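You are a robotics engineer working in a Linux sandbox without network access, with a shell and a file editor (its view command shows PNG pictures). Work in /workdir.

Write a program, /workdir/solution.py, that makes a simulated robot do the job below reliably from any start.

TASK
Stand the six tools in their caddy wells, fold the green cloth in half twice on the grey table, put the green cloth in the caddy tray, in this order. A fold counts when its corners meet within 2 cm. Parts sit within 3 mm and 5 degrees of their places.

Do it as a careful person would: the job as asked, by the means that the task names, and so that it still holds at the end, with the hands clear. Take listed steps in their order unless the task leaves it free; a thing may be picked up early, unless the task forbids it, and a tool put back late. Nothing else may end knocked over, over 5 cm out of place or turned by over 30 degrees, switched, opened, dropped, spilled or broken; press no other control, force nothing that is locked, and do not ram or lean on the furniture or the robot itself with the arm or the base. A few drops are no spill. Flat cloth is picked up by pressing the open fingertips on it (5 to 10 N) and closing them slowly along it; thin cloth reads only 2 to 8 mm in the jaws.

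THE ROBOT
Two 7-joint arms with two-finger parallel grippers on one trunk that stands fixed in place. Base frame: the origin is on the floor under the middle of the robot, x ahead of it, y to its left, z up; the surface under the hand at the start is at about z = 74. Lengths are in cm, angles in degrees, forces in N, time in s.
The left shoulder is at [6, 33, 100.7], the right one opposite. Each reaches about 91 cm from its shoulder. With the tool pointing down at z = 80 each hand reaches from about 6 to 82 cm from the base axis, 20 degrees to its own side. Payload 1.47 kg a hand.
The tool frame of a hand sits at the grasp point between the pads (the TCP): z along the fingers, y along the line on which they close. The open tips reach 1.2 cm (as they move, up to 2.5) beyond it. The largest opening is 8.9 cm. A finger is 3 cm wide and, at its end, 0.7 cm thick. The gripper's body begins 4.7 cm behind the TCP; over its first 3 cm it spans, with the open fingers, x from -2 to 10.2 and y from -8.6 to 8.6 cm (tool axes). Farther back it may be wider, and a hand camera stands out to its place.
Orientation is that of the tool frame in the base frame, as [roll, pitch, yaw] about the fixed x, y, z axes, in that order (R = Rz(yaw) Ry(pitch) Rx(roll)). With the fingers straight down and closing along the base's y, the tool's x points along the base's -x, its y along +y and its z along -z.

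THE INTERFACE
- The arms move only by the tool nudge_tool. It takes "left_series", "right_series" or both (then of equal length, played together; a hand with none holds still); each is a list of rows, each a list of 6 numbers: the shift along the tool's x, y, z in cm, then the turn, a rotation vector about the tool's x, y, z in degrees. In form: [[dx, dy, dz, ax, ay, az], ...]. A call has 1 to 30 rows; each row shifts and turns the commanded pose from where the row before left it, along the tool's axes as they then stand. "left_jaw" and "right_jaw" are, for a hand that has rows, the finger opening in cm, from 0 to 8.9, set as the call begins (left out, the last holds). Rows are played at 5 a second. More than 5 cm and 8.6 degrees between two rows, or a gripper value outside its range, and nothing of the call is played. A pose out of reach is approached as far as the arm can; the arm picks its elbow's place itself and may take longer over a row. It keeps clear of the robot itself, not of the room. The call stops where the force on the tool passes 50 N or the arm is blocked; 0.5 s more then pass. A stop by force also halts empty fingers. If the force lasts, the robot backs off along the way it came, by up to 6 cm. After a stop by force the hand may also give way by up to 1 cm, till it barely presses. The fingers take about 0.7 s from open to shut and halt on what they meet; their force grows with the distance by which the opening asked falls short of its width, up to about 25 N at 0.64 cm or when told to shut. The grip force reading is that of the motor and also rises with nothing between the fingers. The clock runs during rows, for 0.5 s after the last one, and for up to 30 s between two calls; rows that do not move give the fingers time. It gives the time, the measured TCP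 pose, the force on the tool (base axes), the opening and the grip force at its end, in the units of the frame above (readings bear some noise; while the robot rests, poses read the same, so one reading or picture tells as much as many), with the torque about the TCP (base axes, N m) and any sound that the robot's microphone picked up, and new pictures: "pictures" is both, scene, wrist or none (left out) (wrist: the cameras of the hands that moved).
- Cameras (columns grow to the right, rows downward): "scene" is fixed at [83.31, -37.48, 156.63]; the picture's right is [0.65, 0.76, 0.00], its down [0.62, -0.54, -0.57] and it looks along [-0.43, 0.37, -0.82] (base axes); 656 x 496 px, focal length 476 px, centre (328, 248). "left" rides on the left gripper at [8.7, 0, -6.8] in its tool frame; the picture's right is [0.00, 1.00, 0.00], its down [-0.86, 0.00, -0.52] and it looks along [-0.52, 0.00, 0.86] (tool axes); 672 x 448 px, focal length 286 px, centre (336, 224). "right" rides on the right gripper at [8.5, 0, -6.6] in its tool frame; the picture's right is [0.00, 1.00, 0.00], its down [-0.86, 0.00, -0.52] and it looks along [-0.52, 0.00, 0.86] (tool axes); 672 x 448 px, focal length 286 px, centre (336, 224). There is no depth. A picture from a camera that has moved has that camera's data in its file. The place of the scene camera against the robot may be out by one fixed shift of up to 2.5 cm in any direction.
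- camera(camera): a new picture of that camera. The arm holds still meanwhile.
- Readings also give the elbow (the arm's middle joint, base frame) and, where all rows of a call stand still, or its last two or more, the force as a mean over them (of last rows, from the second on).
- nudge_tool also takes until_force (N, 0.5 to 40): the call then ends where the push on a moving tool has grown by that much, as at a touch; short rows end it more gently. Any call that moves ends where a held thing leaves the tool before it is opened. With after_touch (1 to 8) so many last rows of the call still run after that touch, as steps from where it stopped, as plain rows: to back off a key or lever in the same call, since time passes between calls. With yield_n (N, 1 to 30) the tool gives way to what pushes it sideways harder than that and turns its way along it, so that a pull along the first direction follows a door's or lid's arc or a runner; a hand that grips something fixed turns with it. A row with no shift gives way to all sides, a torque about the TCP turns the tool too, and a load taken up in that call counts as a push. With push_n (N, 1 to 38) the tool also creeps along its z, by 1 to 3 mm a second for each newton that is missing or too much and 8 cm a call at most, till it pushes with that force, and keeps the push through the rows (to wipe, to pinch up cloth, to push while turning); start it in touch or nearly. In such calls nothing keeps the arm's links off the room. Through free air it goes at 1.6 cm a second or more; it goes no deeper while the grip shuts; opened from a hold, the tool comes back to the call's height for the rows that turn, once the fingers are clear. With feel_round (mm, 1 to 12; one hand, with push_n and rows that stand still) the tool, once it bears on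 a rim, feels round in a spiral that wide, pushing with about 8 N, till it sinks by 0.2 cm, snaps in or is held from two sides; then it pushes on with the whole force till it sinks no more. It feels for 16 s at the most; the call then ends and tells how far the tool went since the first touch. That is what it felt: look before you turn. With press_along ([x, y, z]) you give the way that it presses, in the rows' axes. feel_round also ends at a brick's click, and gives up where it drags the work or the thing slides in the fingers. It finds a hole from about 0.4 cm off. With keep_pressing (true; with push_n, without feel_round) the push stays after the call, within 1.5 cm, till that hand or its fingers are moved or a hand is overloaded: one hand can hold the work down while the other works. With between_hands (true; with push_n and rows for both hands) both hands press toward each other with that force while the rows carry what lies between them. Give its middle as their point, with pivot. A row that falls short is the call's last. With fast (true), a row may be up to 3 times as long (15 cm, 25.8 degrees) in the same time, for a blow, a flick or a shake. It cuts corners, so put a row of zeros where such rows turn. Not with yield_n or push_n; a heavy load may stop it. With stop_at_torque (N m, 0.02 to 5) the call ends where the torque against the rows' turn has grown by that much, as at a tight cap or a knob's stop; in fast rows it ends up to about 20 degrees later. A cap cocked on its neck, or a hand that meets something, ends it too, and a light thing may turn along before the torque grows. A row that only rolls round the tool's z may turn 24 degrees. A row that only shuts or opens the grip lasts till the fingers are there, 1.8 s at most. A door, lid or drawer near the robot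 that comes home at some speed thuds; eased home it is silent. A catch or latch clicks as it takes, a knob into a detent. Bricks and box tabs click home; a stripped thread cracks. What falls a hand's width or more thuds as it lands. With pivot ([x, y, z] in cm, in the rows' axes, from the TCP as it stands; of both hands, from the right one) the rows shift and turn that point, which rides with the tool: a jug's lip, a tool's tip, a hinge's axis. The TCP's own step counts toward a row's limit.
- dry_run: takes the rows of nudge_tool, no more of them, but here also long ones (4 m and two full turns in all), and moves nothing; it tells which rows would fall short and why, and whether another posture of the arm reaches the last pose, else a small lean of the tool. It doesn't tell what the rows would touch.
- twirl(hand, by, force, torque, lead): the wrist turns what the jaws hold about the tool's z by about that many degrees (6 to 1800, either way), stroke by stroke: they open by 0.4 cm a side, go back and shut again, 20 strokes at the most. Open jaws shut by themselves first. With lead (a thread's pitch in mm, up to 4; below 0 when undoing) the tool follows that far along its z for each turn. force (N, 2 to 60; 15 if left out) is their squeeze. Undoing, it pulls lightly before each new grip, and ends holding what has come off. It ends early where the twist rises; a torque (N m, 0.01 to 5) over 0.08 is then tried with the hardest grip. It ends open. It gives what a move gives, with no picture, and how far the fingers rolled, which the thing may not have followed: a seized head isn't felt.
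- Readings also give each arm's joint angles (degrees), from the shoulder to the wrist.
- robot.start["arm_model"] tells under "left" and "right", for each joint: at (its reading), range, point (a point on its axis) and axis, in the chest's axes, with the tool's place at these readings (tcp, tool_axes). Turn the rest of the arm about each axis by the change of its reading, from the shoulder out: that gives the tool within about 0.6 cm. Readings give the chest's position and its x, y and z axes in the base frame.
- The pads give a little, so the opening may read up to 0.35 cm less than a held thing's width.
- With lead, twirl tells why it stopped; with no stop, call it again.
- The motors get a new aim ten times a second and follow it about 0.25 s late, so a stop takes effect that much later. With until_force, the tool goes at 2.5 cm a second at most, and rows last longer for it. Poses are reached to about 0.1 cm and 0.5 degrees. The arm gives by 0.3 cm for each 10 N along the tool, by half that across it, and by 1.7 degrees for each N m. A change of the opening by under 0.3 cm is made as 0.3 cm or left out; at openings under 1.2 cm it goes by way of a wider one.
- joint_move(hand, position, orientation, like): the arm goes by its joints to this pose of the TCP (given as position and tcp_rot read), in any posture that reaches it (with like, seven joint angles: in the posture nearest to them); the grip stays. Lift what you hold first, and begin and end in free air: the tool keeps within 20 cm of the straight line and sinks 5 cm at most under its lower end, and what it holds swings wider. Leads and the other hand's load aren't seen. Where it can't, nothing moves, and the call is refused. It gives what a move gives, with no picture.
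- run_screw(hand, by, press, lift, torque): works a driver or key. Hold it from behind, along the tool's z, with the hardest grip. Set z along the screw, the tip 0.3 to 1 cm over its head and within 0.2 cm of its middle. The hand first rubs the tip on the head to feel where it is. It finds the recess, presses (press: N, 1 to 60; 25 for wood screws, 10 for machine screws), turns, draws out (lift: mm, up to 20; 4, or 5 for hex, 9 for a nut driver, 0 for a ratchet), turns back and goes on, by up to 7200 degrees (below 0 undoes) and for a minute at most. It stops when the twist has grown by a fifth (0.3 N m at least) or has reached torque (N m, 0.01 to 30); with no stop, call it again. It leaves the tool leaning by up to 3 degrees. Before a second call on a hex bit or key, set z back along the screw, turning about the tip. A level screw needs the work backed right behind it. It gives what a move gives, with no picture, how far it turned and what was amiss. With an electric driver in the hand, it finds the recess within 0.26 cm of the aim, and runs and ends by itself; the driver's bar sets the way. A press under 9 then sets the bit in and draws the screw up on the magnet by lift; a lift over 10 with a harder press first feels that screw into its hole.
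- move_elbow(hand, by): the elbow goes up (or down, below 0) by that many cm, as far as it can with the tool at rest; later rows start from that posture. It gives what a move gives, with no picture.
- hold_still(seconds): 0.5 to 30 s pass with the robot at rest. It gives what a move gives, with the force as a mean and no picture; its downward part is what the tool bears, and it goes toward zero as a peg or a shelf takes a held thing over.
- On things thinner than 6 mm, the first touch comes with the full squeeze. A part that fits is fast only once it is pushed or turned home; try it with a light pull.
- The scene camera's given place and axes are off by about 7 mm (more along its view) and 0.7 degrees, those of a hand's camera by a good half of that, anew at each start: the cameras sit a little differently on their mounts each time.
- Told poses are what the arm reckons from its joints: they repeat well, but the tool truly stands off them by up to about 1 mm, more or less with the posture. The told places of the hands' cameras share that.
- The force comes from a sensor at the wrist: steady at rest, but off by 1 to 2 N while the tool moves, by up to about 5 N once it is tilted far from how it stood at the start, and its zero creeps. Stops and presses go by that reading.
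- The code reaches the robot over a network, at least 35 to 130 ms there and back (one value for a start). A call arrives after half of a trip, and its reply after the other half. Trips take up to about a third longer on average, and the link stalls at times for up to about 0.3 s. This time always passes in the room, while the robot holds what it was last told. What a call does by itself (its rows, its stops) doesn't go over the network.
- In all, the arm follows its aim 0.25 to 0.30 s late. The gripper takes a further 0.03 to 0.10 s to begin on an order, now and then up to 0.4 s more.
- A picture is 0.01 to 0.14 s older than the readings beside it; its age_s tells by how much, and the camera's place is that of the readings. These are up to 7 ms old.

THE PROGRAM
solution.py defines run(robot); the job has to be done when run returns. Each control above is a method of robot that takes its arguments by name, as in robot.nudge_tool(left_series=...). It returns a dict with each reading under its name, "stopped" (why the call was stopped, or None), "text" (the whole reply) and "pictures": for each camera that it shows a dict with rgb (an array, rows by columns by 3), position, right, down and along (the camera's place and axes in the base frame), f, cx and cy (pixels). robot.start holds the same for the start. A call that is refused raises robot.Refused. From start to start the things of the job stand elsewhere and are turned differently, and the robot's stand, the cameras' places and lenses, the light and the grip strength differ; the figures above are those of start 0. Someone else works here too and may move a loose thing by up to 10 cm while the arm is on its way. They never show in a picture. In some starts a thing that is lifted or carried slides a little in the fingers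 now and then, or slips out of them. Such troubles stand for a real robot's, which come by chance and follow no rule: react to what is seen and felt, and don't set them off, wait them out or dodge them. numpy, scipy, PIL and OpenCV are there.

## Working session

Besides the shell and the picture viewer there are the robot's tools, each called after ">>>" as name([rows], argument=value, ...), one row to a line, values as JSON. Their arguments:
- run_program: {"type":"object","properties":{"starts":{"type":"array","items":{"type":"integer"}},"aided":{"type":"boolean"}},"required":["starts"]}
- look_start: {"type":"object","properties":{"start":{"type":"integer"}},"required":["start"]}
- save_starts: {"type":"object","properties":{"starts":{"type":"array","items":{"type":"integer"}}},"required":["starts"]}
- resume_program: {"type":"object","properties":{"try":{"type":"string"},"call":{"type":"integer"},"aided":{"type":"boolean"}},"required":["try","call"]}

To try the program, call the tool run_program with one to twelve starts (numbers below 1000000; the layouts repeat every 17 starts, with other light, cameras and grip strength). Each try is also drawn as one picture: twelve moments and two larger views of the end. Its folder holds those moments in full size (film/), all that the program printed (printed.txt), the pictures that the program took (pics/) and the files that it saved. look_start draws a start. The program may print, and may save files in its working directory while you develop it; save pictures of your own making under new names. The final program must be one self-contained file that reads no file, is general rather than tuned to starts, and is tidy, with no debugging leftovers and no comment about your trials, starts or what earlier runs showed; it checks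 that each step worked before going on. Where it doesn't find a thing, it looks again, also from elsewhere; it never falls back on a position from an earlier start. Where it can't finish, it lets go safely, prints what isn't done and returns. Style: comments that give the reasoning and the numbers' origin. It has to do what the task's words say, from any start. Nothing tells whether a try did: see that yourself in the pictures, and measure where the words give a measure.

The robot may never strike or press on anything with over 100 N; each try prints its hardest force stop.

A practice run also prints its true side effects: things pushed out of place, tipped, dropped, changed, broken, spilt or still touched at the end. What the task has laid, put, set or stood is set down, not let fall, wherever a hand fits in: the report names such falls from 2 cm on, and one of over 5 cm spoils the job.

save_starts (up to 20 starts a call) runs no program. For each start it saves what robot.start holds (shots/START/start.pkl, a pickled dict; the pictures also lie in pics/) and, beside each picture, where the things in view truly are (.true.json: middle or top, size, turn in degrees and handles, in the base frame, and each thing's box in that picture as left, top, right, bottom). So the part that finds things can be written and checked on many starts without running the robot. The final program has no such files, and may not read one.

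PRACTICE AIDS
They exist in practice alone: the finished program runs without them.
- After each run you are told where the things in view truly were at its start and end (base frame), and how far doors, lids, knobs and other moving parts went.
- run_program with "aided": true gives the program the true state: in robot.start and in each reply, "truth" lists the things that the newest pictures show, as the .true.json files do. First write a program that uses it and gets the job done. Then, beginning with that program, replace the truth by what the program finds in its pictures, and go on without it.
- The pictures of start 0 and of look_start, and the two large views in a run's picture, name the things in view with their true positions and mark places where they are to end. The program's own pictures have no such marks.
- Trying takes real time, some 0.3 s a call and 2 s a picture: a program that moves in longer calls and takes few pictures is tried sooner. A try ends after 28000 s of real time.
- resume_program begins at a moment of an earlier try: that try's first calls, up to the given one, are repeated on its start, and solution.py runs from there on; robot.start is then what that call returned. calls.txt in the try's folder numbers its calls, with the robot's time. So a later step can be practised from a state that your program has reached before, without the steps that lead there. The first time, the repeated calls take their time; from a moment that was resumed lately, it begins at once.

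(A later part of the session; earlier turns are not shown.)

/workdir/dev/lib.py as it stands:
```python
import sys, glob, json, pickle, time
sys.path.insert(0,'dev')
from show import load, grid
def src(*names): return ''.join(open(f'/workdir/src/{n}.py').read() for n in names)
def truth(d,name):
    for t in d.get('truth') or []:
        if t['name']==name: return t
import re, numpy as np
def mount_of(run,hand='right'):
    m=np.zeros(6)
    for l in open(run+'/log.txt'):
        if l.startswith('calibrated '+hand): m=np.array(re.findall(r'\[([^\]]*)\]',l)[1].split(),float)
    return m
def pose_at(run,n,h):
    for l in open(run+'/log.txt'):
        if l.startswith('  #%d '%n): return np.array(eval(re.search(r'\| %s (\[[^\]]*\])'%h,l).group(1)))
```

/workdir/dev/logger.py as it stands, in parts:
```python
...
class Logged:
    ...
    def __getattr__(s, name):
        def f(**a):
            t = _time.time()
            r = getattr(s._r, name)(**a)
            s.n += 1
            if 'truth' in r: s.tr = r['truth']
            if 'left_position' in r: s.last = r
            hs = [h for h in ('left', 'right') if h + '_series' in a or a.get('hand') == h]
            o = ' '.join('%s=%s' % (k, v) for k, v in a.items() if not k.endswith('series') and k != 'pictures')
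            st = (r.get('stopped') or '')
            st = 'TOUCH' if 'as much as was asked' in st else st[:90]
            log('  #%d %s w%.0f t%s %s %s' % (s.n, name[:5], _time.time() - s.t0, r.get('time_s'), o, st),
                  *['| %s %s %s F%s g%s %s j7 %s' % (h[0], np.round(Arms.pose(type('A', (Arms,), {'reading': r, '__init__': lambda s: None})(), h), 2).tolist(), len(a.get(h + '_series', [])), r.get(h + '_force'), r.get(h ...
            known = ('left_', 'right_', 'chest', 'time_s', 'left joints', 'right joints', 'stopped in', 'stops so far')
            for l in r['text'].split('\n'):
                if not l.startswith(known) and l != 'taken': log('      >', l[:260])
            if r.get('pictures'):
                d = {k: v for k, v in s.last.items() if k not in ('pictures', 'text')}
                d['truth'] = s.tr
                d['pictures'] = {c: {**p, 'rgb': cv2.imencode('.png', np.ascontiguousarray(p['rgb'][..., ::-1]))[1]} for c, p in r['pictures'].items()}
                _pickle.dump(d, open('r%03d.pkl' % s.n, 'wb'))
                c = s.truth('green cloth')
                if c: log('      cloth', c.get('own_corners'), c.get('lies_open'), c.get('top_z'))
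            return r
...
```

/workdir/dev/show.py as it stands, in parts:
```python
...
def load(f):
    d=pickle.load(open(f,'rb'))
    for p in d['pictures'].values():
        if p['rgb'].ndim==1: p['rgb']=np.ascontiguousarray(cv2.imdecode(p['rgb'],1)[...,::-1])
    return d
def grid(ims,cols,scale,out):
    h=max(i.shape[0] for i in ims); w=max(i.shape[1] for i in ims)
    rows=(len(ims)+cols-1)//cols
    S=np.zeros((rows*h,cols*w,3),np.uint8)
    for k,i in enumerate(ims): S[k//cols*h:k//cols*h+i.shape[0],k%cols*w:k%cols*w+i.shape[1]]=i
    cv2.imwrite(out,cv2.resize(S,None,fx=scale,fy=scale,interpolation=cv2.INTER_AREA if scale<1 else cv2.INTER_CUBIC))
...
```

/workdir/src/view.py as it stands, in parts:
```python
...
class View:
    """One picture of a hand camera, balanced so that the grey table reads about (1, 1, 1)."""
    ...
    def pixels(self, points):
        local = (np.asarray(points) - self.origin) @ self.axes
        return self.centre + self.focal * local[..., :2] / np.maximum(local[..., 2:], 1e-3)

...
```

```bash
cd /workdir && grep -h '^\*\* catch' runs/028_*/log.txt | sort -k3,3 | cut -c1-140; for s in 1 10 4 6 7; do sed -n '/^== fold1/,/^== fold2/p' runs/029_start$s/log.txt | cut -c1-200 | grep -E 'push_n|corners|==' | head -12; echo; done | head -50
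```

```text
** catch base -7 gap 0.36 0.36 top 2.7 bottom 3.4 [ 3.41  2.74 -0.   -0.  ] 192
** catch base 0 gap 0.68 0.39 top 5.3 bottom 5.4 [2.9  2.41 2.61 2.8 ] 145
** catch edge -7 gap 0.24 0.24 top 3.3 bottom 1.2 [2.88 0.42 0.52 0.68] 153
** catch edge -7 gap 0.41 0.41 top 2.0 bottom 2.9 [ 3.74 -0.82 -0.82  2.81] 111
** catch edge 0 gap 0.28 0.28 top 4.2 bottom 0.6 [0.1  2.02 2.17 0.49] 110
** catch edge 7 gap 1.01 1.01 top 5.1 bottom 3.0 [1.58 3.53 1.62 1.38] 113
** catch hard 0 gap 0.24 0.24 top 5.0 bottom 5.1 [2.39 2.52 2.61 2.58] 116
** catch hard 0 gap 0.4 0.36 top 5.2 bottom 5.2 [2.37 2.38 2.86 2.86] 163
** catch hard 0 gap 0.42 0.42 top 5.8 bottom 5.0 [2.4  2.91 2.9  2.6 ] 148
** catch hard 0 gap 0.67 0.36 top 7.3 bottom 2.2 [2.39 2.2  2.3  2.58] 78
** catch hard 0 gap 0.8 0.48 top 5.2 bottom 4.6 [2.4 2.8 2.3 2.3] 125
** catch hard 7 gap 0.52 0.47 top 0.1 bottom 3.0 [0.   0.07 3.03 0.  ] 162
** catch lean -7 gap 0.4 0.32 top 4.7 bottom 4.0 [3.78 0.88 0.88 3.1 ] 124
** catch lean -7 gap 0.44 0.32 top 1.1 bottom 2.4 [ 1.12  0.1  -0.    2.32] 223
** catch lean -7 gap 0.76 0.36 top 2.8 bottom 0.0 [-0.    0.1  -0.71  3.4 ] 125
** catch lean 0 gap 0.29 0.29 top 5.9 bottom 5.7 [2.2 2.3 3.6 3.5] 93
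** catch lean 0 gap 0.36 0.36 top 4.8 bottom 4.4 [2.2 2.6 2.2 2.2] 85
** catch lean 7 gap 0.3 0.27 top 3.0 bottom 4.1 [4.1  2.99 0.   0.  ] 159
** catch light 0 gap 0.48 0.48 top 5.0 bottom 4.5 [2.1 2.9 2.4 2.1] 102
** catch light 0 gap 0.68 0.36 top 6.5 bottom 5.1 [3.9 2.6 2.4 2.7] 190
** catch light 7 gap 0.64 0.36 top 0.1 bottom 3.1 [3.09 0.08 0.   0.  ] 114
** catch light 7 gap 0.99 0.99 top 1.5 bottom 0.5 [0.   1.48 0.49 0.  ] 102
** catch pre -7 gap 0.35 0.35 top 2.3 bottom 3.5 [2.38 1.3  1.02 1.11] 150
** catch pre -7 gap 0.44 0.44 top 3.9 bottom 4.1 [3.62 0.3  0.2  3.92] 120
** catch pre 0 gap 0.4 0.4 top 10.9 bottom 4.4 [3.71 4.78 4.38 2.41] 156
** catch pre 7 gap 0.43 0.43 top 5.9 bottom 5.9 [2.22 2.32 3.62 3.73] 181
** catch pre 7 gap 0.76 0.73 top -0.4 bottom 1.0 [ 0.89 -0.35 -1.26  1.3 ] 134
** catch slow -7 gap 0.91 0.88 top 1.7 bottom 1.3 [ 1.81 -0.1  -0.    1.32] 179
** catch slow -7 gap 0.95 0.95 top 2.6 bottom 0.6 [ 0.  -0.1  2.7  0.6] 176
** catch slow -7 gap 0.97 0.88 top 3.0 bottom 1.4 [ 2.9  0.1 -0.   1.4] 195
** catch slow 7 gap 0.4 0.4 top 3.3 bottom 3.3 [0.61 0.7  2.61 2.71] 110
** catch slow 7 gap 1.04 1.0 top 3.8 bottom 2.4 [1.8  1.99 0.89 1.5 ] 142
** catch wide -7 gap 0.4 0.4 top 4.9 bottom 4.2 [3.3  3.79 1.09 0.89] 132
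** catch wide -7 gap 0.73 0.32 top 4.1 bottom 5.3 [2.27 1.57 1.87 3.78] 156
** catch wide 0 gap 0.64 0.52 top 11.6 bottom 4.4 [4.4 4.5 4.3 2.8] 97
** catch wide 7 gap 0.43 0.43 top 3.7 bottom 3.9 [0.1  3.93 3.55 0.  ] 100
** catch wide 7 gap 0.44 0.44 top 0.9 bottom 3.0 [0.   0.87 3.   0.  ] 212
** catch wide 7 gap 0.8 0.73 top 6.3 bottom 5.0 [2.71 2.71 3.6  2.31] 132
** catch wide 7 gap 0.84 0.84 top 3.3 bottom 1.2 [0.   3.33 1.23 0.  ] 178
== fold1 502 [16.12 31.84  0.61] MEET [0.6, 2.3, 29.8, 30.4, 31.7, 32.3] [-31.97 -20.43] 161
  #165 nudge w1015 t404.9 push_n=10  | r [38.0, -37.25, 74.02, -180.4, 0.2, -0.1] 2 F[-2.3, -0.3, 10.7] g4.61 1.1 j7 -7.7
  #166 nudge w1021 t405.9 push_n=10 right_jaw=4.0  | r [38.09, -37.31, 74.1, -180.4, 0.4, -0.1] 1 F[-1.4, 0.8, 10.5] g4.0 1.8 j7 -8.0
  #167 nudge w1027 t407.0 push_n=10 right_jaw=3.5  | r [38.11, -37.31, 74.15, -180.4, 0.6, -0.1] 1 F[0.0, 0.0, 10.0] g3.53 2.7 j7 -8.2
  #168 nudge w1033 t408.1 push_n=10 right_jaw=3.0  | r [38.13, -37.33, 74.15, -180.4, 0.5, -0.0] 1 F[0.3, -0.3, 10.2] g3.02 2.0 j7 -8.5
  #169 nudge w1039 t409.1 push_n=10 right_jaw=2.5  | r [38.15, -37.34, 74.18, -180.4, 0.7, -0.0] 1 F[0.2, -0.1, 10.4] g2.52 2.1 j7 -8.5
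  #170 nudge w1047 t410.2 push_n=10 right_jaw=2.0  | r [38.14, -37.33, 74.19, -180.4, 0.3, -0.2] 1 F[0.0, 0.5, 9.8] g2.02 1.2 j7 -7.8
  #171 nudge w1054 t411.2 push_n=10 right_jaw=1.5  | r [38.16, -37.32, 74.19, -180.4, 0.5, -0.2] 1 F[0.2, 0.5, 9.9] g1.51 3.2 j7 -7.9
  #172 nudge w1099 t416.9 push_n=10 right_jaw=0.0  | r [38.14, -37.34, 74.16, -180.3, 0.3, 0.1] 1 F[0.1, 0.1, 9.8] g0.5 2.7 j7 -8.5
  corners [[-2.2, 5.6, 2.4], [-1.8, 9.1, 0.7], [-3.7, 2.3, 0.1], [-12.9, 2.4, 0.1]]
== fold2 303 [23.3  15.86  3.85] MEET [3.9, 4.3, 7.1, 9.2, 11.4, 13.0] [-36.43 -23.11] 181

== fold1 502 [16.01 32.15  1.19] MEET [0.5, 3.8, 28.2, 28.7, 31.6, 32.1] [ 32.41 -12.43] 289
  #293 nudge w2012 t706.4 push_n=10  | r [37.84, -28.42, 74.04, -179.6, 0.1, 0.0] 2 F[-1.2, -0.5, 8.8] g4.55 0.6 j7 128.9
  #294 nudge w2016 t707.4 push_n=10 right_jaw=4.0  | r [37.91, -28.42, 74.11, -179.6, 0.2, 0.0] 1 F[-0.6, -1.0, 11.1] g4.03 1.8 j7 129.0
  #295 nudge w2020 t708.5 push_n=10 right_jaw=3.5  | r [37.91, -28.31, 74.13, -179.7, 0.0, -0.2] 1 F[-0.4, 0.9, 10.7] g3.53 2.2 j7 129.7
  #296 nudge w2024 t709.5 push_n=10 right_jaw=3.0  | r [37.95, -28.35, 74.16, -179.7, 0.2, -0.1] 1 F[0.5, 0.2, 10.8] g3.0 1.7 j7 129.4
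  #297 nudge w2029 t710.5 push_n=10 right_jaw=2.5  | r [37.93, -28.39, 74.19, -179.7, 0.4, -0.1] 1 F[-0.1, -0.7, 11.0] g2.57 2.0 j7 129.2
  #298 nudge w2033 t711.6 push_n=10 right_jaw=2.0  | r [37.9, -28.41, 74.21, -179.3, 0.1, 0.0] 1 F[0.8, -0.2, 10.6] g2.01 1.0 j7 129.0
  #299 nudge w2037 t712.6 push_n=10 right_jaw=1.5  | r [37.91, -28.4, 74.21, -179.4, 0.3, 0.0] 1 F[0.9, -0.3, 8.3] g1.55 1.6 j7 128.8
  #300 nudge w2043 t713.7 push_n=10 right_jaw=0.0  | r [37.89, -28.41, 74.19, -179.4, 0.1, -0.2] 1 F[-0.3, 0.5, 10.4] g0.96 26.8 j7 129.2

== fold1 495 [16.21 31.52  0.9 ] MEET [0.7, 1.2, 30.8, 31.4, 31.7, 32.3] [ 7.45 36.76] 176
  #180 nudge w1053 t451.4 push_n=10  | r [40.69, -41.18, 74.04, -178.5, 0.1, -0.1] 2 F[-2.4, -0.2, 9.5] g4.56 1.4 j7 -12.6
  #181 nudge w1058 t452.3 push_n=10 right_jaw=4.0  | r [40.78, -41.14, 74.12, -178.4, 0.2, 0.01] 1 F[-2.1, 0.9, 12.0] g4.03 2.2 j7 -12.9
  #182 nudge w1062 t453.3 push_n=10 right_jaw=3.5  | r [40.85, -41.16, 74.16, -178.9, 0.4, 0.01] 1 F[-0.9, 0.6, 10.2] g3.57 2.5 j7 -12.6
  #183 nudge w1068 t454.3 push_n=10 right_jaw=3.0  | r [40.88, -41.16, 74.19, -178.9, 0.6, 0.01] 1 F[-1.0, 0.5, 11.4] g3.04 2.4 j7 -12.7
  #184 nudge w1074 t455.2 push_n=10 right_jaw=2.5  | r [40.87, -41.16, 74.24, -178.9, 0.3, -0.09] 1 F[1.3, 1.4, 8.6] g2.48 1.8 j7 -12.4
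  #185 nudge w1078 t456.2 push_n=10 right_jaw=2.0  | r [40.89, -41.19, 74.25, -178.9, 0.6, -0.09] 1 F[0.4, 1.0, 10.6] g2.04 2.0 j7 -12.6
  #186 nudge w1084 t457.2 push_n=10 right_jaw=1.5  | r [40.88, -41.16, 74.25, -178.8, 0.2, -0.2] 1 F[0.1, 1.3, 10.4] g1.55 1.9 j7 -12.1
  #187 nudge w1114 t462.8 push_n=10 right_jaw=0.0  | r [40.87, -41.24, 74.21, -178.8, 0.5, -0.19] 1 F[0.3, -0.6, 10.0] g0.53 8.0 j7 -12.5
  corners [[-4.8, 6.2, 0.9], [-3.3, 9.2, 0.3], [-7.4, 5.5, 0.1], [-10.2, 5.5, 0.1]]
== fold2 283 [19.92 16.64  2.96] MEET [2.8, 2.8, 3.4, 5.5, 5.5, 7.9] [ 6.76 44.17] 196

== fold1 509 [15.98 32.15  1.  ] MEET [1.5, 2.0, 29.9, 31.3, 31.4, 32.7] [-28.64  24.46] 214
  #218 nudge w1684 t534.9 push_n=10  | r [40.49, -28.77, 74.03, -180.6, -0.0, -0.1] 2 F[-3.5, -1.2, 12.0] g4.61 2.1 j7 31.7
  #219 nudge w1689 t535.9 push_n=10 right_jaw=4.0  | r [40.61, -28.76, 74.1, -180.5, 0.1, -0.0] 1 F[-1.2, -1.2, 10.4] g3.96 1.7 j7 31.5
  #220 nudge w1693 t536.9 push_n=10 right_jaw=3.5  | r [40.62, -28.77, 74.14, -180.4, -0.1, 0.2] 1 F[-1.1, -1.3, 10.7] g3.56 1.9 j7 31.1
  #221 nudge w1696 t537.9 push_n=10 right_jaw=3.0  | r [40.63, -28.73, 74.19, -180.4, 0.1, 0.2] 1 F[-1.0, -0.4, 10.6] g3.02 2.6 j7 31.1
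  #222 nudge w1700 t538.9 push_n=10 right_jaw=2.5  | r [40.69, -28.75, 74.21, -180.9, 0.4, 0.19] 1 F[-0.2, -0.9, 9.6] g2.52 1.7 j7 31.5
  #223 nudge w1704 t539.9 push_n=10 right_jaw=2.0  | r [40.67, -28.7, 74.22, -180.8, 0.2, 0.2] 1 F[-0.1, -0.7, 10.3] g1.94 1.9 j7 31.5
  #224 nudge w1709 t540.9 push_n=10 right_jaw=1.5  | r [40.72, -28.69, 74.21, -180.8, 0.4, 0.19] 1 F[-0.8, -0.1, 10.4] g1.58 2.7 j7 31.5
  #225 nudge w1732 t545.3 push_n=10 right_jaw=0.0  | r [40.65, -28.73, 74.16, -180.7, -0.0, -0.1] 1 F[-1.8, -0.6, 11.9] g0.25 28.2 j7 31.6
  corners [[-11.7, 8.4, 1.1], [1.1, 9.3, 0.6], [0.7, 9.1, 0.4], [-2.5, -2.7, 0.1]]
== fold2 302 [22.83 15.86  3.63] MEET [0.5, 12.2, 12.5, 12.5, 12.9, 14.5] [-33.63  27.64] 234

== fold1 501 [16.01 31.72  0.36] MEET [1.2, 1.7, 29.9, 30.4, 31.0, 31.5] [-41.69   5.73] 185
  #189 nudge w1254 t490.0 push_n=10  | r [37.55, -28.11, 74.05, -179.4, 0.1, -0.2] 2 F[-1.7, -0.6, 8.7] g4.59 0.7 j7 129.7
  #190 nudge w1261 t491.1 push_n=10 right_jaw=4.0  | r [37.54, -28.02, 74.12, -179.4, -0.2, -0.1] 1 F[-0.7, 0.1, 10.8] g3.97 2.1 j7 130.1
  #191 nudge w1268 t492.1 push_n=10 right_jaw=3.5  | r [37.58, -28.07, 74.16, -179.5, 0.0, -0.0] 1 F[-0.5, -0.2, 11.8] g3.48 2.6 j7 129.8
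```

```bash
cd /workdir && cat dev/top.py | head -50; HALF=20 python3 dev/top.py 5 '029_start1:161,181' '029_start4:176,196' '029_start6:214,234' '029_start7:185,205' '029_start10:289' '029_start8:161'
```

```text
"""top.py cols run:calls[:cams] ... : cloth as seen from above, true corners in red, found corners with doubt"""
from lib import *
exec(src('motion','view','caddy','cloth_see'))
np.set_printoptions(precision=1,suppress=True,linewidth=200)
import os
HALF=float(os.environ.get("HALF",25))
def top(d,c,label,half=HALF,px=160/HALF*float(os.environ.get("Z",1))):
    v=View(d['pictures'][c]); o=Outline(v,TABLE+0.1); t=truth(d,'green cloth')
    mid=(o.points.min(0)+o.points.max(0))/2 if o.area else np.array([45,-35])
    st=np.arange(-half,half,1/px); G=np.stack(np.meshgrid(mid[0]-st,mid[1]-st,indexing='ij'),-1)
    im=np.clip(sample(v.rgb,v.pixels(on_level(G,TABLE+.1)))*170,0,255).astype(np.uint8)[...,::-1].copy()
    to=lambda p:(int((mid[1]-p[1]+half)*px),int((mid[0]-p[0]+half)*px))
    if t:
        for k,p in enumerate(t['own_corners']): cv2.circle(im,to(v.on_plane(v.pixels(p),TABLE+.1)),3,(0,0,255),-1 if p[2]<74.25 else 1); cv2.putText(im,'ABCD'[k],np.add(to(p),(-12,-3)),0,0.4,(0,0,200),1)
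    for k in o.corners:
        if k.doubt<3: cv2.putText(im,'%.1f'%k.doubt,np.add(to(k.point),(3,10)),0,0.4,(160,0,0),1)
    cv2.putText(im,label+' a%d'%o.area,(3,13),0,0.45,(0,0,0),1); return im
if __name__=='__main__':
    ims=[]
    for a in sys.argv[2:]:
        parts=a.split(':')+['','']
        for run in sorted(glob.glob('runs/'+parts[0])):
            if parts[1] in ('','=='):
                sel=[int(l.split()[-1]) for l in open(run+'/log.txt') if l.startswith('== ') and l.split()[-1].isdigit()]
                if not parts[1]: sel=[int(f[-7:-4]) for f in sorted(glob.glob(run+'/r[0-9]*.pkl'))]
            else:
                sel=[n for t in parts[1].split(',') for n in range(int(t.partition('-')[0]),int(t.partition('-')[2] or t)+1)]
            for n in sel:
                if not glob.glob(f'{run}/r{n:03d}.pkl'): continue
                d=load(f'{run}/r{n:03d}.pkl')
                for c in d['pictures']:
                    if c[0] in (parts[2] or 'lr'): ims.append(top(d,c,run[14:]+' #%d%s'%(n,c[0])))
    grid(ims,int(sys.argv[1]),1,'viz/a.png'); print(len(ims))
10
```

View /workdir/viz/a.png

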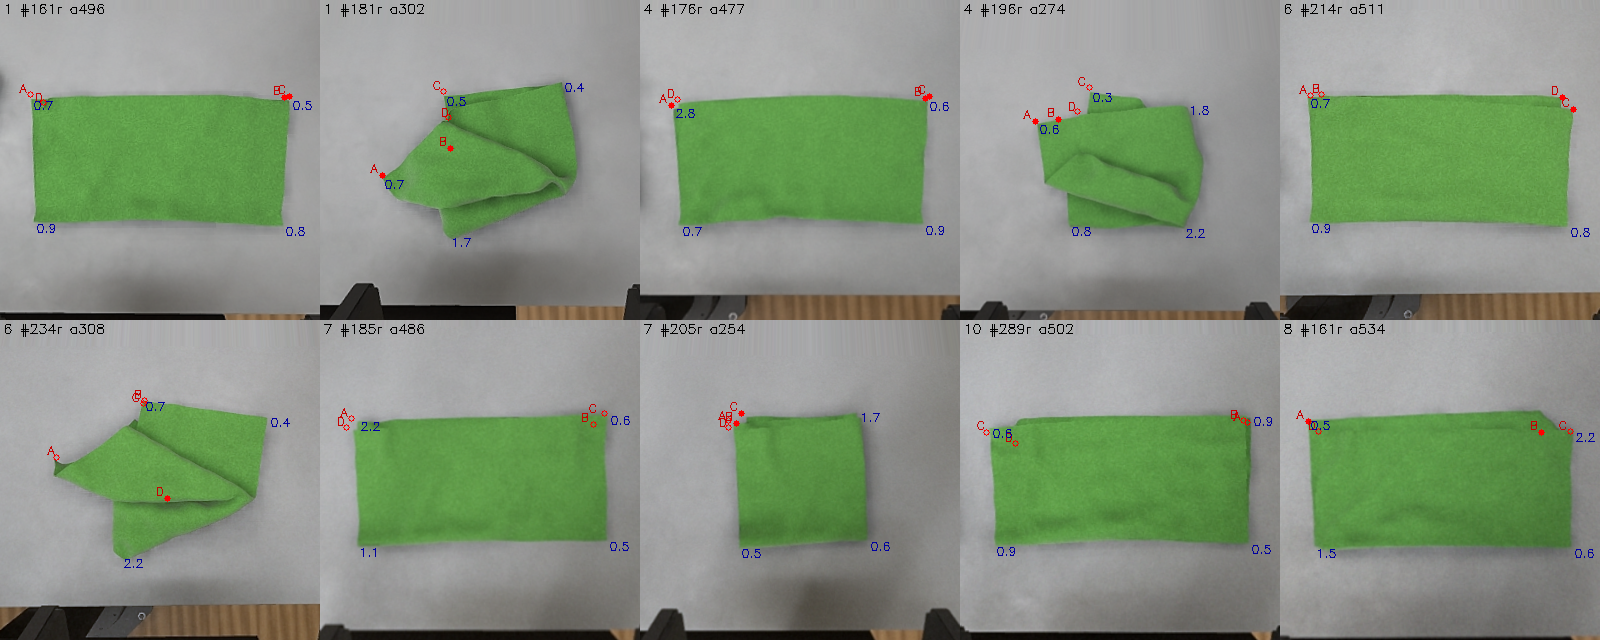

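```bash
cd /workdir && cat dev/lib.py | head -40; cat > dev/ear.py <<'E'
"""ear.py cols run:calls:corner ... : raw crops round a true corner"""
from lib import *
exec(src('motion','view','caddy','cloth_see'))
ims=[]
for a in sys.argv[2:]:
    run,calls,k=a.split(':')
    run=glob.glob('runs/'+run)[0]
    sel=[n for t in calls.split(',') for n in range(int(t.partition('-')[0]),int(t.partition('-')[2] or t)+1)]
    for n in sel:
        if not glob.glob(f'{run}/r{n:03d}.pkl'): continue
        d=load(f'{run}/r{n:03d}.pkl'); t=truth(d,'green cloth')
        for c in d['pictures']:
            v=View(d['pictures'][c]); p=np.array(t['own_corners']['ABCD'.index(k)]); u=v.pixels(p)
            rng=np.linalg.norm(p-d['pictures'][c]['position'])
            if not (20<u[0]<650 and 20<u[1]<428) or rng>float(os.environ.get('R',60)): continue
            h=286*5/rng
            M=np.array([[130/h,0,130-u[0]*130/h],[0,130/h,130-u[1]*130/h]])
            im=cv2.warpAffine(np.ascontiguousarray(d['pictures'][c]['rgb'][...,::-1]),M,(260,260),flags=cv2.INTER_CUBIC)
            cv2.circle(im,(130,130),3,(0,0,255),1); cv2.putText(im,'%s #%d%s z%.1f r%.0f'%(run[14:],n,c[0],p[2]-74,rng),(3,13),0,0.45,(0,0,0),1); ims.append(im)
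grid(ims,int(sys.argv[1]),1,'viz/a.png'); print(len(ims))
E
sed -i 's/^from lib import \*/from lib import *\nimport os/' dev/ear.py; R=33 python3 dev/ear.py 6 '029_start0:129-270:D' '029_start10:128-270:D' '029_start2:118-222:B' '029_start2:156-222:D' '029_start1:219-270:B'  '029_start11:267-290:B'
```

```text
import sys, glob, json, pickle, time
sys.path.insert(0,'dev')
from show import load, grid
def src(*names): return ''.join(open(f'/workdir/src/{n}.py').read() for n in names)
def truth(d,name):
    for t in d.get('truth') or []:
        if t['name']==name: return t
import re, numpy as np
def mount_of(run,hand='right'):
    m=np.zeros(6)
    for l in open(run+'/log.txt'):
        if l.startswith('calibrated '+hand): m=np.array(re.findall(r'\[([^\]]*)\]',l)[1].split(),float)
    return m
def pose_at(run,n,h):
    for l in open(run+'/log.txt'):
        if l.startswith('  #%d '%n): return np.array(eval(re.search(r'\| %s (\[[^\]]*\])'%h,l).group(1)))
12
```

View /workdir/viz/a.png

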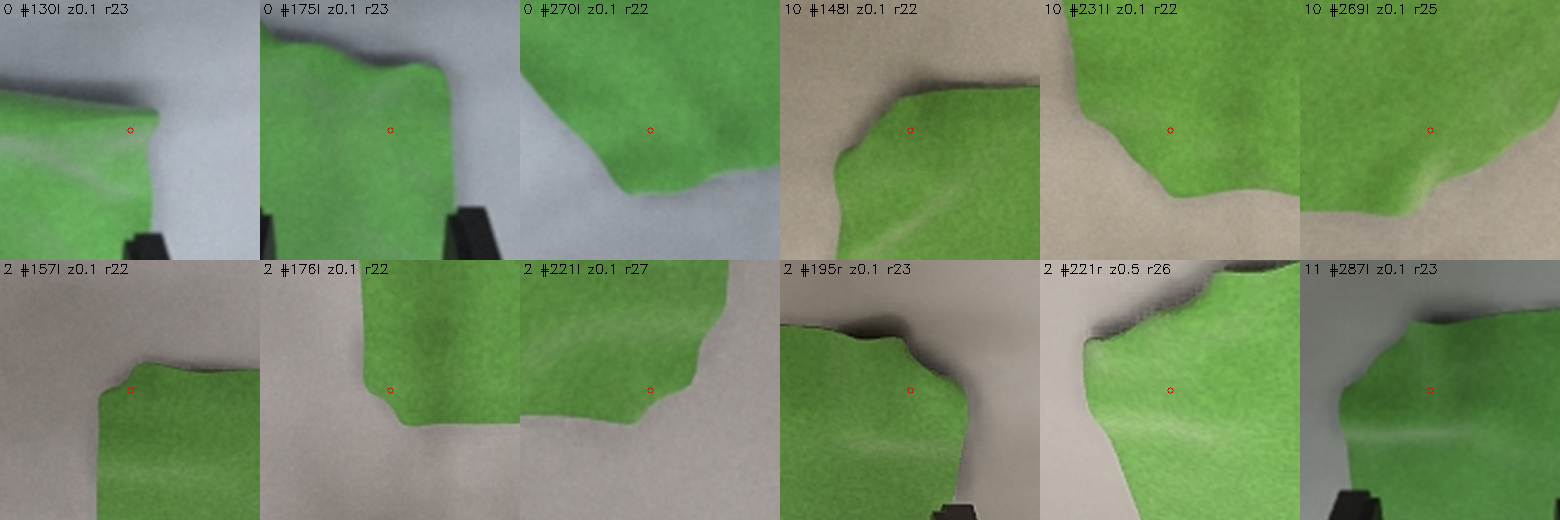

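```bash
cd /workdir && for a in 0:3 10:3 2:3 2:1 1:1 11:1; do s=${a%:*}; k=${a#*:}; echo "start $s corner $k"; grep -E '^      cloth|  ears|^== ' runs/029_start$s/log.txt | python3 -c "
import sys,re
last=None
for l in sys.stdin:
    if 'cloth' in l: last=eval(l[l.index('['):l.rindex(']')+1])
    elif 'ears' in l: e=l.split()[1+$k]
    elif l.startswith('== spread') and 'e' in dir() and e: print('  #'+l.split()[-1],e,'z%.1f'%(last[$k][2]-74),end=';'); e=None
print()"; done;  R=45 python3 dev/ear.py 6 '029_start0:155-160,193-200,212-216,231-235:D' '029_start10:147,166-170,185,211,230,249,268:D' '029_start2:156,175-177,194,220:D' '029_start1:219,245,264-270:B'  '029_start11:267-290:B'
```

```text
start 0 corner 3
  #129 D3.0/0.8 z0.1;  #155 D2.7/0.7 z0.1;  #174 D2.4/0.6 z0.1;  #193 D2.7/0.8 z0.1;  #212 D2.3/1.0 z0.1;  #231 D2.6/0.8 z0.1;  #250 D2.7/0.6 z0.1;  #269 D2.7/0.6 z0.1;
start 10 corner 3
  #128 D3.4/1.7 z0.1;  #147 D3.2/1.6 z0.1;  #166 D3.3/1.6 z0.1;  #185 D3.2/1.4 z0.1;  #211 D3.3/1.5 z0.1;  #230 D3.6/1.7 z0.1;  #249 D3.9/2.0 z0.1;  #268 D3.6/1.7 z0.1;
start 2 corner 3
  #118 D0.4/0.3 z0.1;  #137 D0.3/0.3 z0.3;  #156 D3.3/1.9 z0.1;  #175 D3.4/2.0 z0.1;  #194 D3.5/2.0 z0.1;  #220 D3.5/0.8 z0.5;
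start 2 corner 1
  #118 B2.1/1.2 z0.1;  #137 B2.1/1.2 z0.1;  #156 B2.0/1.2 z0.1;  #175 B1.7/1.1 z0.1;  #194 B1.5/0.9 z0.1;  #220 B1.1/0.8 z0.1;
start 1 corner 1
  #102 B0.4/0.3 z0.2;  #121 B0.6/0.4 z0.2;  #140 B0.5/0.4 z0.2;  #219 B3.8/1.0 z0.5;  #245 B3.8/1.3 z0.5;  #264 B3.7/1.0 z0.4;
start 11 corner 1
  #229 B0.6/0.4 z0.7;  #248 B0.6/0.2 z0.6;  #267 B4.2/2.2 z0.1;  #286 B3.6/1.9 z0.1;
8
```

View /workdir/viz/a.png

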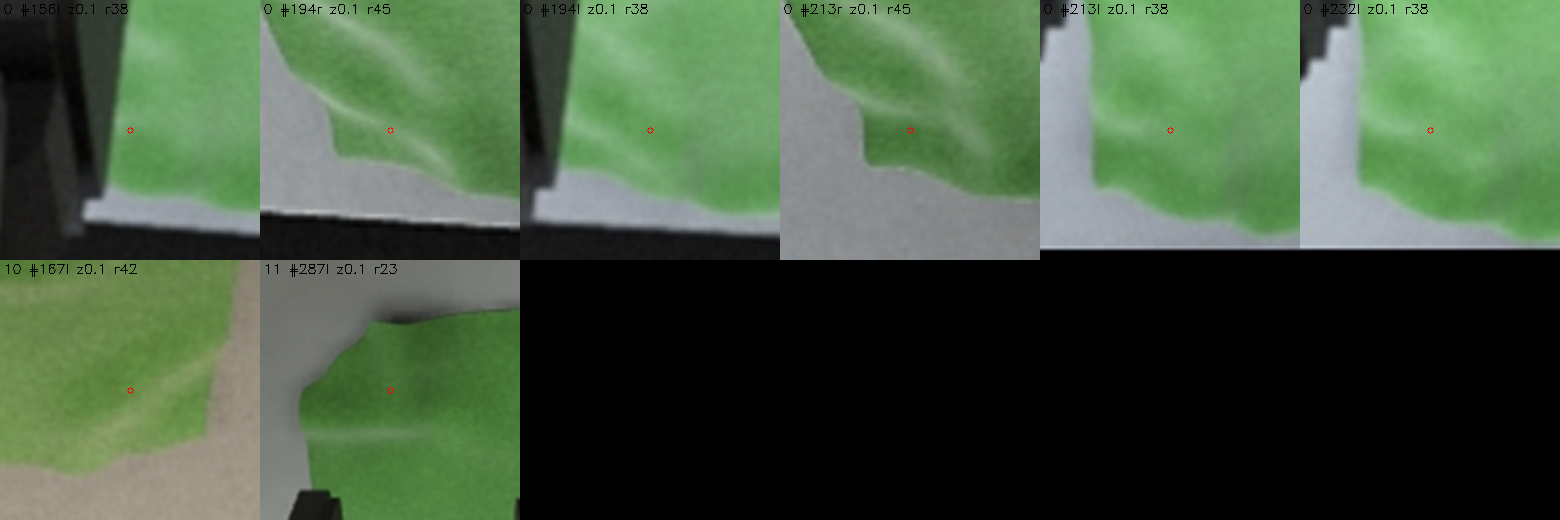

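```bash
cd /workdir && for f in e1 e2 e3 e4 e5; do echo "#### $f"; cut -c1-190 dev/$f.py | head -30; done; for r in 015 016 017 018 019 020 021 022 023 024 026 027; do echo "$r: $(ls -d runs/${r}_*) $(grep -c . runs/${r}_*/log.txt) $(grep -E '^\*\*' runs/${r}_*/log.txt | head -2 | cut -c1-120 | tr '\n' ' ')"; done
```

```text
#### e1
def lay(c, xy, way, yaw, hang, opening, lean=0):
    path = ((-hang-8, hang+3, 0), (-hang-6, hang, 0), (-hang+1, hang-3, 0), (-2, 1.8, lean), (0, 0.9, lean))
    ps = [pose(xy + on * way, TABLE + z, yaw, -l * way) for on, z, l in path]
    c.carry(right=ps[0], step=3, rest=2); snap(c, 'hang')
    c.carry(right=ps[1:], step=2); snap(c, 'laid')
def run(robot):
    place, c = resumed(robot)
    c.folds = 2; c.where = np.array([42., -42.])
    arms = place.arms
    o = c.look(); box = o.box(RIGHT)
    place.look('right', aimed((*box.to_base((6, 0)), TABLE), 80, -180, tilt=0, off=45), jaw=8.9)
    for variant in ('along', 'apex', 'along6'):
        log('==', variant, DEV_meet(c), box.size, box.misfit, arms.robot.n)
        if variant.startswith('along'):
            op = 6.5 if variant == 'along6' else 4.5
            way = box.way; pt = box.to_base((box.length / 2 - 1.6, 0)); hang = 14.5
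        else:
            op = 4.0
            way = unit(box.way - across(box.way)); pt = box.to_base((box.length / 2, -box.width / 2)) - 3.0 * way; hang = 19.5
        p = c.pinch_pose('right', pt, heading(way) + 90, op)[1]
        c.pinch({'right': p}, o, ((op, 6),)); snap(c, 'pinched')
        c.carry(right=at_height(p, TABLE + hang + 3), step=2)
        lay(c, pt, way, p[3], hang, op)
        arms.move(right=at_height(arms.pose('right'), TABLE), step=0.4, until_force=2)
        arms.stay(['right'], 1, jaw=op - 0.5, push_n=3)
        c.held = set()
        arms.move(right=at_height(arms.pose('right'), TABLE + 5), step=1.5)
        o = c.look(); box = o.box(RIGHT)
    log('== end', DEV_meet(c), box.size, box.misfit, arms.robot.n)
#### e2
def lay(c, xy, way, yaw, hang, lean=20):
    path = ((-hang-8, hang+3, 0), (-hang-6, hang, 0), (-hang+1, hang-3, 0), (-2, 1.8, lean), (0, 0.8, lean))
    ps = [pose(xy + on * way, TABLE + z, yaw, -l * way) for on, z, l in path]
    c.carry(right=ps[0], step=3, rest=2); snap(c, 'hang')
    if meet(c) > 6: raise GiveUp()
    c.carry(right=ps[1:], step=2)
    c.release(2.5 * way, opening=2)
def meet(c):
    k = DEV_corners(c); return np.linalg.norm(k[:, None] - k, axis=2).max()
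def pinned(c, edge, way, yaw, depth, g, lean, push):
    arms = c.arms
    p = pose(edge + (g / 2 - depth) * way, TABLE, yaw, -lean * way)
    c.place.go(right=c.place.way_to('right', at_height(p, TABLE + 4)), jaw=g)
    arms.move(right=at_height(p, TABLE - .5), step=0.45, until_force=3)
    arms.stay(['right'], 2, push_n=push)
    n = int(np.ceil((g - 2) / 1.3))
    for k in np.r_[np.linspace(g, 2, n + 1)[1:], 0]:
        shift = arms.tool_axes('right').T @ on_level(-(g - max(k, .8)) / 2 * way, 0.)
        g = k
        arms.call('nudge_tool', right_series=[[float(shift[0]), float(shift[1]), 0., 0., 0., 0.]], right_jaw=float(g), push_n=push)
def plain(c, edge, way, yaw, depth, g, lean, push):
    arms = c.arms
    p = pose(edge + (g / 2 - depth) * way, TABLE, yaw, -lean * way)
    c.place.go(right=c.place.way_to('right', at_height(p, TABLE + 4)), jaw=g)
    arms.move(right=at_height(p, TABLE - .5), step=0.45, until_force=3)
    arms.stay(['right'], 2, push_n=push)
    arms.stay(['right'], 1, jaw=0, push_n=push)
def run(robot):
    place, c = resumed(robot)
    c.folds = 2; c.where = np.array([42., -42.])
#### e3
def lay(c, xy, way, yaw, hang, g, push, lean=0):
    path = ((-hang-8, hang+3, 0), (-hang-6, hang, 0), (-hang+1, hang-3, 0), (0.7, 3.2, lean), (0, 1.2, lean))
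    ps = [pose(xy + on * way, TABLE + z, yaw, -l * way) for on, z, l in path]
    c.carry(right=ps[0], step=3, rest=2); snap(c, 'hang')
    if meet(c) > 6: raise GiveUp()
    c.carry(right=ps[1:], step=2)
    arms = c.arms
    arms.move(right=at_height(ps[-1], TABLE - .5), step=0.45, until_force=2)
    arms.stay(['right'], 1, push_n=push)
    arms.stay(['right'], 1, jaw=g, push_n=push); c.held = set()
    arms.move(right=at_height(arms.pose('right'), TABLE + 5), step=1.5)
def meet(c):
    k = DEV_corners(c); return np.linalg.norm(k[:, None] - k, axis=2).max()
def pinned(c, edge, way, yaw, depth, g, lean, push):
    arms = c.arms
    p = pose(edge + (g / 2 - depth) * way, TABLE, yaw, -lean * way)
    c.place.go(right=c.place.way_to('right', at_height(p, TABLE + 4)), jaw=g)
    arms.move(right=at_height(p, TABLE - .5), step=0.45, until_force=3)
    arms.stay(['right'], 2, push_n=push)
    n = int(np.ceil((g - 2) / 1.3))
    for k in np.r_[np.linspace(g, 2, n + 1)[1:], 0]:
        shift = arms.tool_axes('right').T @ on_level(-(g - max(k, .8)) / 2 * way, 0.)
        g = k
        arms.call('nudge_tool', right_series=[[float(shift[0]), float(shift[1]), 0., 0., 0., 0.]], right_jaw=float(g), push_n=push)
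def plain(c, edge, way, yaw, depth, g, lean, push):
    arms = c.arms
    p = pose(edge + (g / 2 - depth) * way, TABLE, yaw, -lean * way)
    c.place.go(right=c.place.way_to('right', at_height(p, TABLE + 4)), jaw=g)
    arms.move(right=at_height(p, TABLE - .5), step=0.45, until_force=3)
    arms.stay(['right'], 2, push_n=push)
#### e4
def scene(c, label):
    c.arms.stay(['right'], 1, pictures='both')
    log('**', label, DEV_corners(c).tolist(), c.arms.robot.n)
def run(robot):
    place, c = resumed(robot)
    c.where = np.array([42., -36.])
    arms = place.arms
    for variant, end in VARIANT:
        o = c.look(); box = o.box(RIGHT)
        log('== %s' % variant, round(o.area), box.size, '%.1f' % box.misfit, *DEV_square(c, box.middle, box.way), arms.robot.n)
        if variant == 'end': return
        out = end * across(box.way)
        poses = {}
        for hand, side in zip(HANDS, (-1, 1)):
            u = side * (box.length / 2 - 4.2)
            e = box.to_base((u, box.edge(1, end, u, 2)))
            pt, closing = (e - 0.8 * out, heading(box.way)) if variant == 'd' else (e - 1.6 * out, heading(out))
            poses[hand] = c.pinch_pose(hand, pt, closing, 3.2, box.to_base((-u, end * box.width / 2)))[1]
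        place.go(**{h: [in_reach(h, p, 1) for p in place.way_to(h, at_height(poses[h], TABLE + 3))] for h in poses}, jaw=3.2)
        arms.move(**{h: at_height(p, p[2] - 0.5) for h, p in poses.items()}, step=0.45, until_force=3)
        arms.stay(poses, 2, push_n=6)
        if variant == 'd':
            arms.move(**{h: arms.pose(h) + np.r_[-s * 1.2 * box.way, 0, 0, 0, 0] for h, s in zip(HANDS, (-1, 1))}, step=0.6, push_n=6)
        arms.stay(poses, 1, jaw=0, push_n=6); c.held = set(HANDS)
        scene(c, 'pinched %s %s' % (arms.gap('left'), arms.gap('right')))
        way = end
        hang = 29.5
        first = c.start + (hang + 4) * (way < 0)
        yaws = c.lift_side_by_side(c.start + (4 if way > 0 else 22), TABLE + 35, spare=0.5)
        wide = arms.pose("right"); wide[1] = c.line - 44
#### e5
STEPS = 12; DOUBLE = (4.5, 5); BIAS = 0.15
def snap2(c, label):
    c.arms.stay(HANDS, 1, pictures='wrist')
    C = DEV_corners(c); out = []
    for h in HANDS:
        p = c.arms.pose(h); k = np.linalg.norm(C - p[:3], axis=1).argmin()
        out.append('%s %s tip %s rel %s z %.2f' % (h[0], 'ABCD'[k], p[:3].round(1), (C[k] - p[:3]).round(1), C[k][2] - 74))
    log('**', label, c.arms.robot.n, *out)
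def run(robot):
    place, c = resumed(robot)
    hands, arms = c.hands, c.arms
    hands.where = np.array([42., -28]); hands.laid_at = 28
    outline = hands.look()
    hold, poses, shift = c.spreading.choose(outline)
    hands.pinch(poses, outline, (3.2, 3.8), slack={hand: 1.2 * SIDE[hand] * hold.along for hand in HANDS})
    y = hands.line - 5.2
    yaws = hands.lift_side_by_side(hands.start + 22, y, TABLE + 35, 0.5)
    wide = arms.pose("right"); wide[1] = y - 44
    arms.move(right=wide, step=0.35, until_force=1.5); snap2(c, 'taut')
    apart = dist(arms.pose("left")[:3], arms.pose("right")[:3]) - 0.6
    hang = 29.5; way = -1; x = hands.start
    ends = {"left": np.array([x, y]), "right": np.array([x, y - apart])}
    hands.lay(ends, yaws, way * AHEAD, [(on, TABLE + z, 0) for on, z in [(-hang - 4, hang + 2), (-hang - 1, hang - 1), (-hang / 2, hang / 2), (0, 3.6)]], step=2.5); snap2(c, 'z3.6')
    for on, z in VARIANT:
        hands.carry(**{h: in_reach(h, pose(xy + on * way * AHEAD, TABLE + z, yaws[h])) for h, xy in ends.items()}, step=1.5); snap2(c, 'z%.1f' % z)
    arms.move(**{hand: at_height(arms.pose(hand), TABLE - 0.5) for hand in HANDS}, step=0.45, until_force=1.5)
    arms.stay(HANDS, 1, push_n=3)
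    arms.stay(HANDS, 1, jaw=3.2, push_n=3); snap2(c, 'open')
    hands.held = {}
    hands.slide({hand: (1 - on) * way * AHEAD - SIDE[hand] * 2.5 * RIGHT for hand in HANDS}, 2); snap2(c, 'stroke')
015: runs/015_start13 90 ** pinched MEET [0.8, 0.8, 0.9, 1.3, 1.3, 1.4] [[50.0, -34.9, 74.6], [49.6, -34.2, 74.3], [50.4, -35.3, 74.1], [49.5, -3 ** hang MEET [1.3, 1.5, 2.1, 2.6, 3.3, 4.2] [[48.1, -18.9, 81.8], [47.2, -18.2, 80.9], [45.8, -20.0, 79.7], [48.0, -18.1 
016: runs/016_start13 62 ** pinched 0.88 MEET [0.9, 0.9, 0.9, 1.2, 1.4, 1.6] [[49.9, -33.4, 74.7], [49.4, -32.8, 74.3], [50.3, -33.9, 74.1], [49. ** hang MEET [0.6, 6.2, 9.8, 9.8, 10.9, 11.3] [[43.0, -33.7, 74.2], [43.6, -33.7, 74.1], [50.6, -26.0, 77.3], [44.6, -24 
017: runs/017_start13 67 ** pinched 0.44 MEET [0.8, 0.8, 0.8, 1.0, 1.4, 1.5] [[50.0, -33.4, 74.6], [49.5, -32.8, 74.3], [50.4, -33.9, 74.1], [49. ** hang MEET [1.2, 1.3, 1.4, 1.8, 2.3, 3.2] [[49.1, -23.6, 77.5], [48.4, -24.5, 76.9], [49.2, -24.8, 76.1], [48.6, -22.9 
018: runs/018_start13 52 ** pinched 0.99 MEET [0.8, 0.9, 1.0, 1.4, 1.5, 1.5] [[49.8, -35.5, 74.7], [49.3, -34.9, 74.3], [50.2, -35.9, 74.1], [49. ** hang MEET [1.2, 1.3, 1.5, 2.2, 2.3, 3.3] [[48.6, -22.3, 78.6], [47.9, -23.2, 78.0], [48.0, -24.2, 77.4], [47.8, -21.9 
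019: runs/019_start13 73 ** pinched 0.92 MEET [0.8, 0.9, 1.0, 1.4, 1.5, 1.6] [[49.9, -35.5, 74.7], [49.4, -34.9, 74.3], [50.3, -35.9, 74.1], [49. ** hang MEET [1.2, 1.6, 1.7, 2.7, 2.8, 3.8] [[48.8, -23.0, 78.0], [47.9, -24.1, 77.2], [47.9, -25.2, 76.8], [48.2, -22.5 
020: runs/020_start13 73 ** pinched 0.75 MEET [0.8, 0.8, 1.2, 1.4, 1.7, 1.8] [[49.9, -35.0, 74.7], [49.4, -34.5, 74.3], [50.3, -35.3, 74.1], [48. ** hang MEET [1.2, 1.3, 1.4, 2.0, 2.2, 3.1] [[49.8, -23.3, 80.9], [49.1, -23.9, 80.1], [49.5, -25.1, 79.7], [48.9, -23.0 
021: runs/021_start13 44 ** pinched 0.61 MEET [0.8, 0.9, 1.3, 1.3, 1.7, 1.7] [[50.0, -34.7, 74.7], [49.5, -34.1, 74.2], [50.4, -35.1, 74.1], [49. ** hang MEET [0.6, 1.3, 1.6, 1.7, 2.4, 2.7] [[50.2, -24.6, 80.4], [49.7, -25.7, 79.4], [50.2, -25.7, 79.1], [49.3, -24.2 
022: runs/022_start13 16 ** pinched 1.22 MEET [0.8, 0.9, 1.3, 1.3, 1.7, 1.8] [[49.8, -34.9, 74.8], [49.4, -34.4, 74.3], [50.3, -35.3, 74.1], [49. ** hang MEET [1.7, 3.3, 4.0, 5.6, 8.6, 9.6] [[49.9, -25.0, 79.8], [47.8, -26.9, 78.2], [47.0, -30.7, 74.1], [49.0, -23.8 
023: runs/023_start13 58 ** pinched 0.31 0.41 [[24.2, -18.3, 74.8], [23.5, -48.9, 74.2], [54.9, -47.5, 74.1], [54.8, -21.6, 74.1]] 7 ** hang 20.3 [[27.5, -15.8, 80.3], [27.8, -43.9, 79.9], [29.3, -42.2, 104.1], [28.9, -19.7, 106.0]] 10 
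024: runs/024_start13 56 ** pinched 0.31 0.27 [[24.7, -18.4, 74.8], [24.0, -49.0, 74.2], [53.7, -49.8, 74.5], [54.5, -19.3, 74.1]] 6 ** hang 20.5 [[36.7, -18.2, 80.0], [28.4, -45.0, 79.7], [30.5, -45.3, 108.9], [34.1, -22.2, 109.0]] 9 
026: runs/026_start6 35 ** down 5 l A tip [ 53.7 -11.4  74.1] rel [4.4 0.4 0.1] z 0.20 r D tip [ 30.7 -11.5  74.2] rel [-4.   0.6 -0.1] z 0.10 ** slack 8 l A tip [ 52.6 -11.5  74.1] rel [4.4 0.5 0.2] z 0.30 r D tip [ 31.9 -11.5  74.1] rel [-4.   0.6 -0. ] z 0.10 
027: runs/027_start6 56 ** taut 11 l A tip [ 49.8 -16.4 109. ] rel [ 2.3  0.3 -4.9] z 30.10 r D tip [ 50.1 -37.5 109. ] rel [-0.1 -0.8 -2.5] z 3 ** z3.6 14 l A tip [ 28.  -16.2  77.6] rel [ 3.7  0.5 -3.5] z 0.10 r D tip [ 27.9 -36.9  77.7] rel [-0.3 -0.1 -2.7] z 1. 
```

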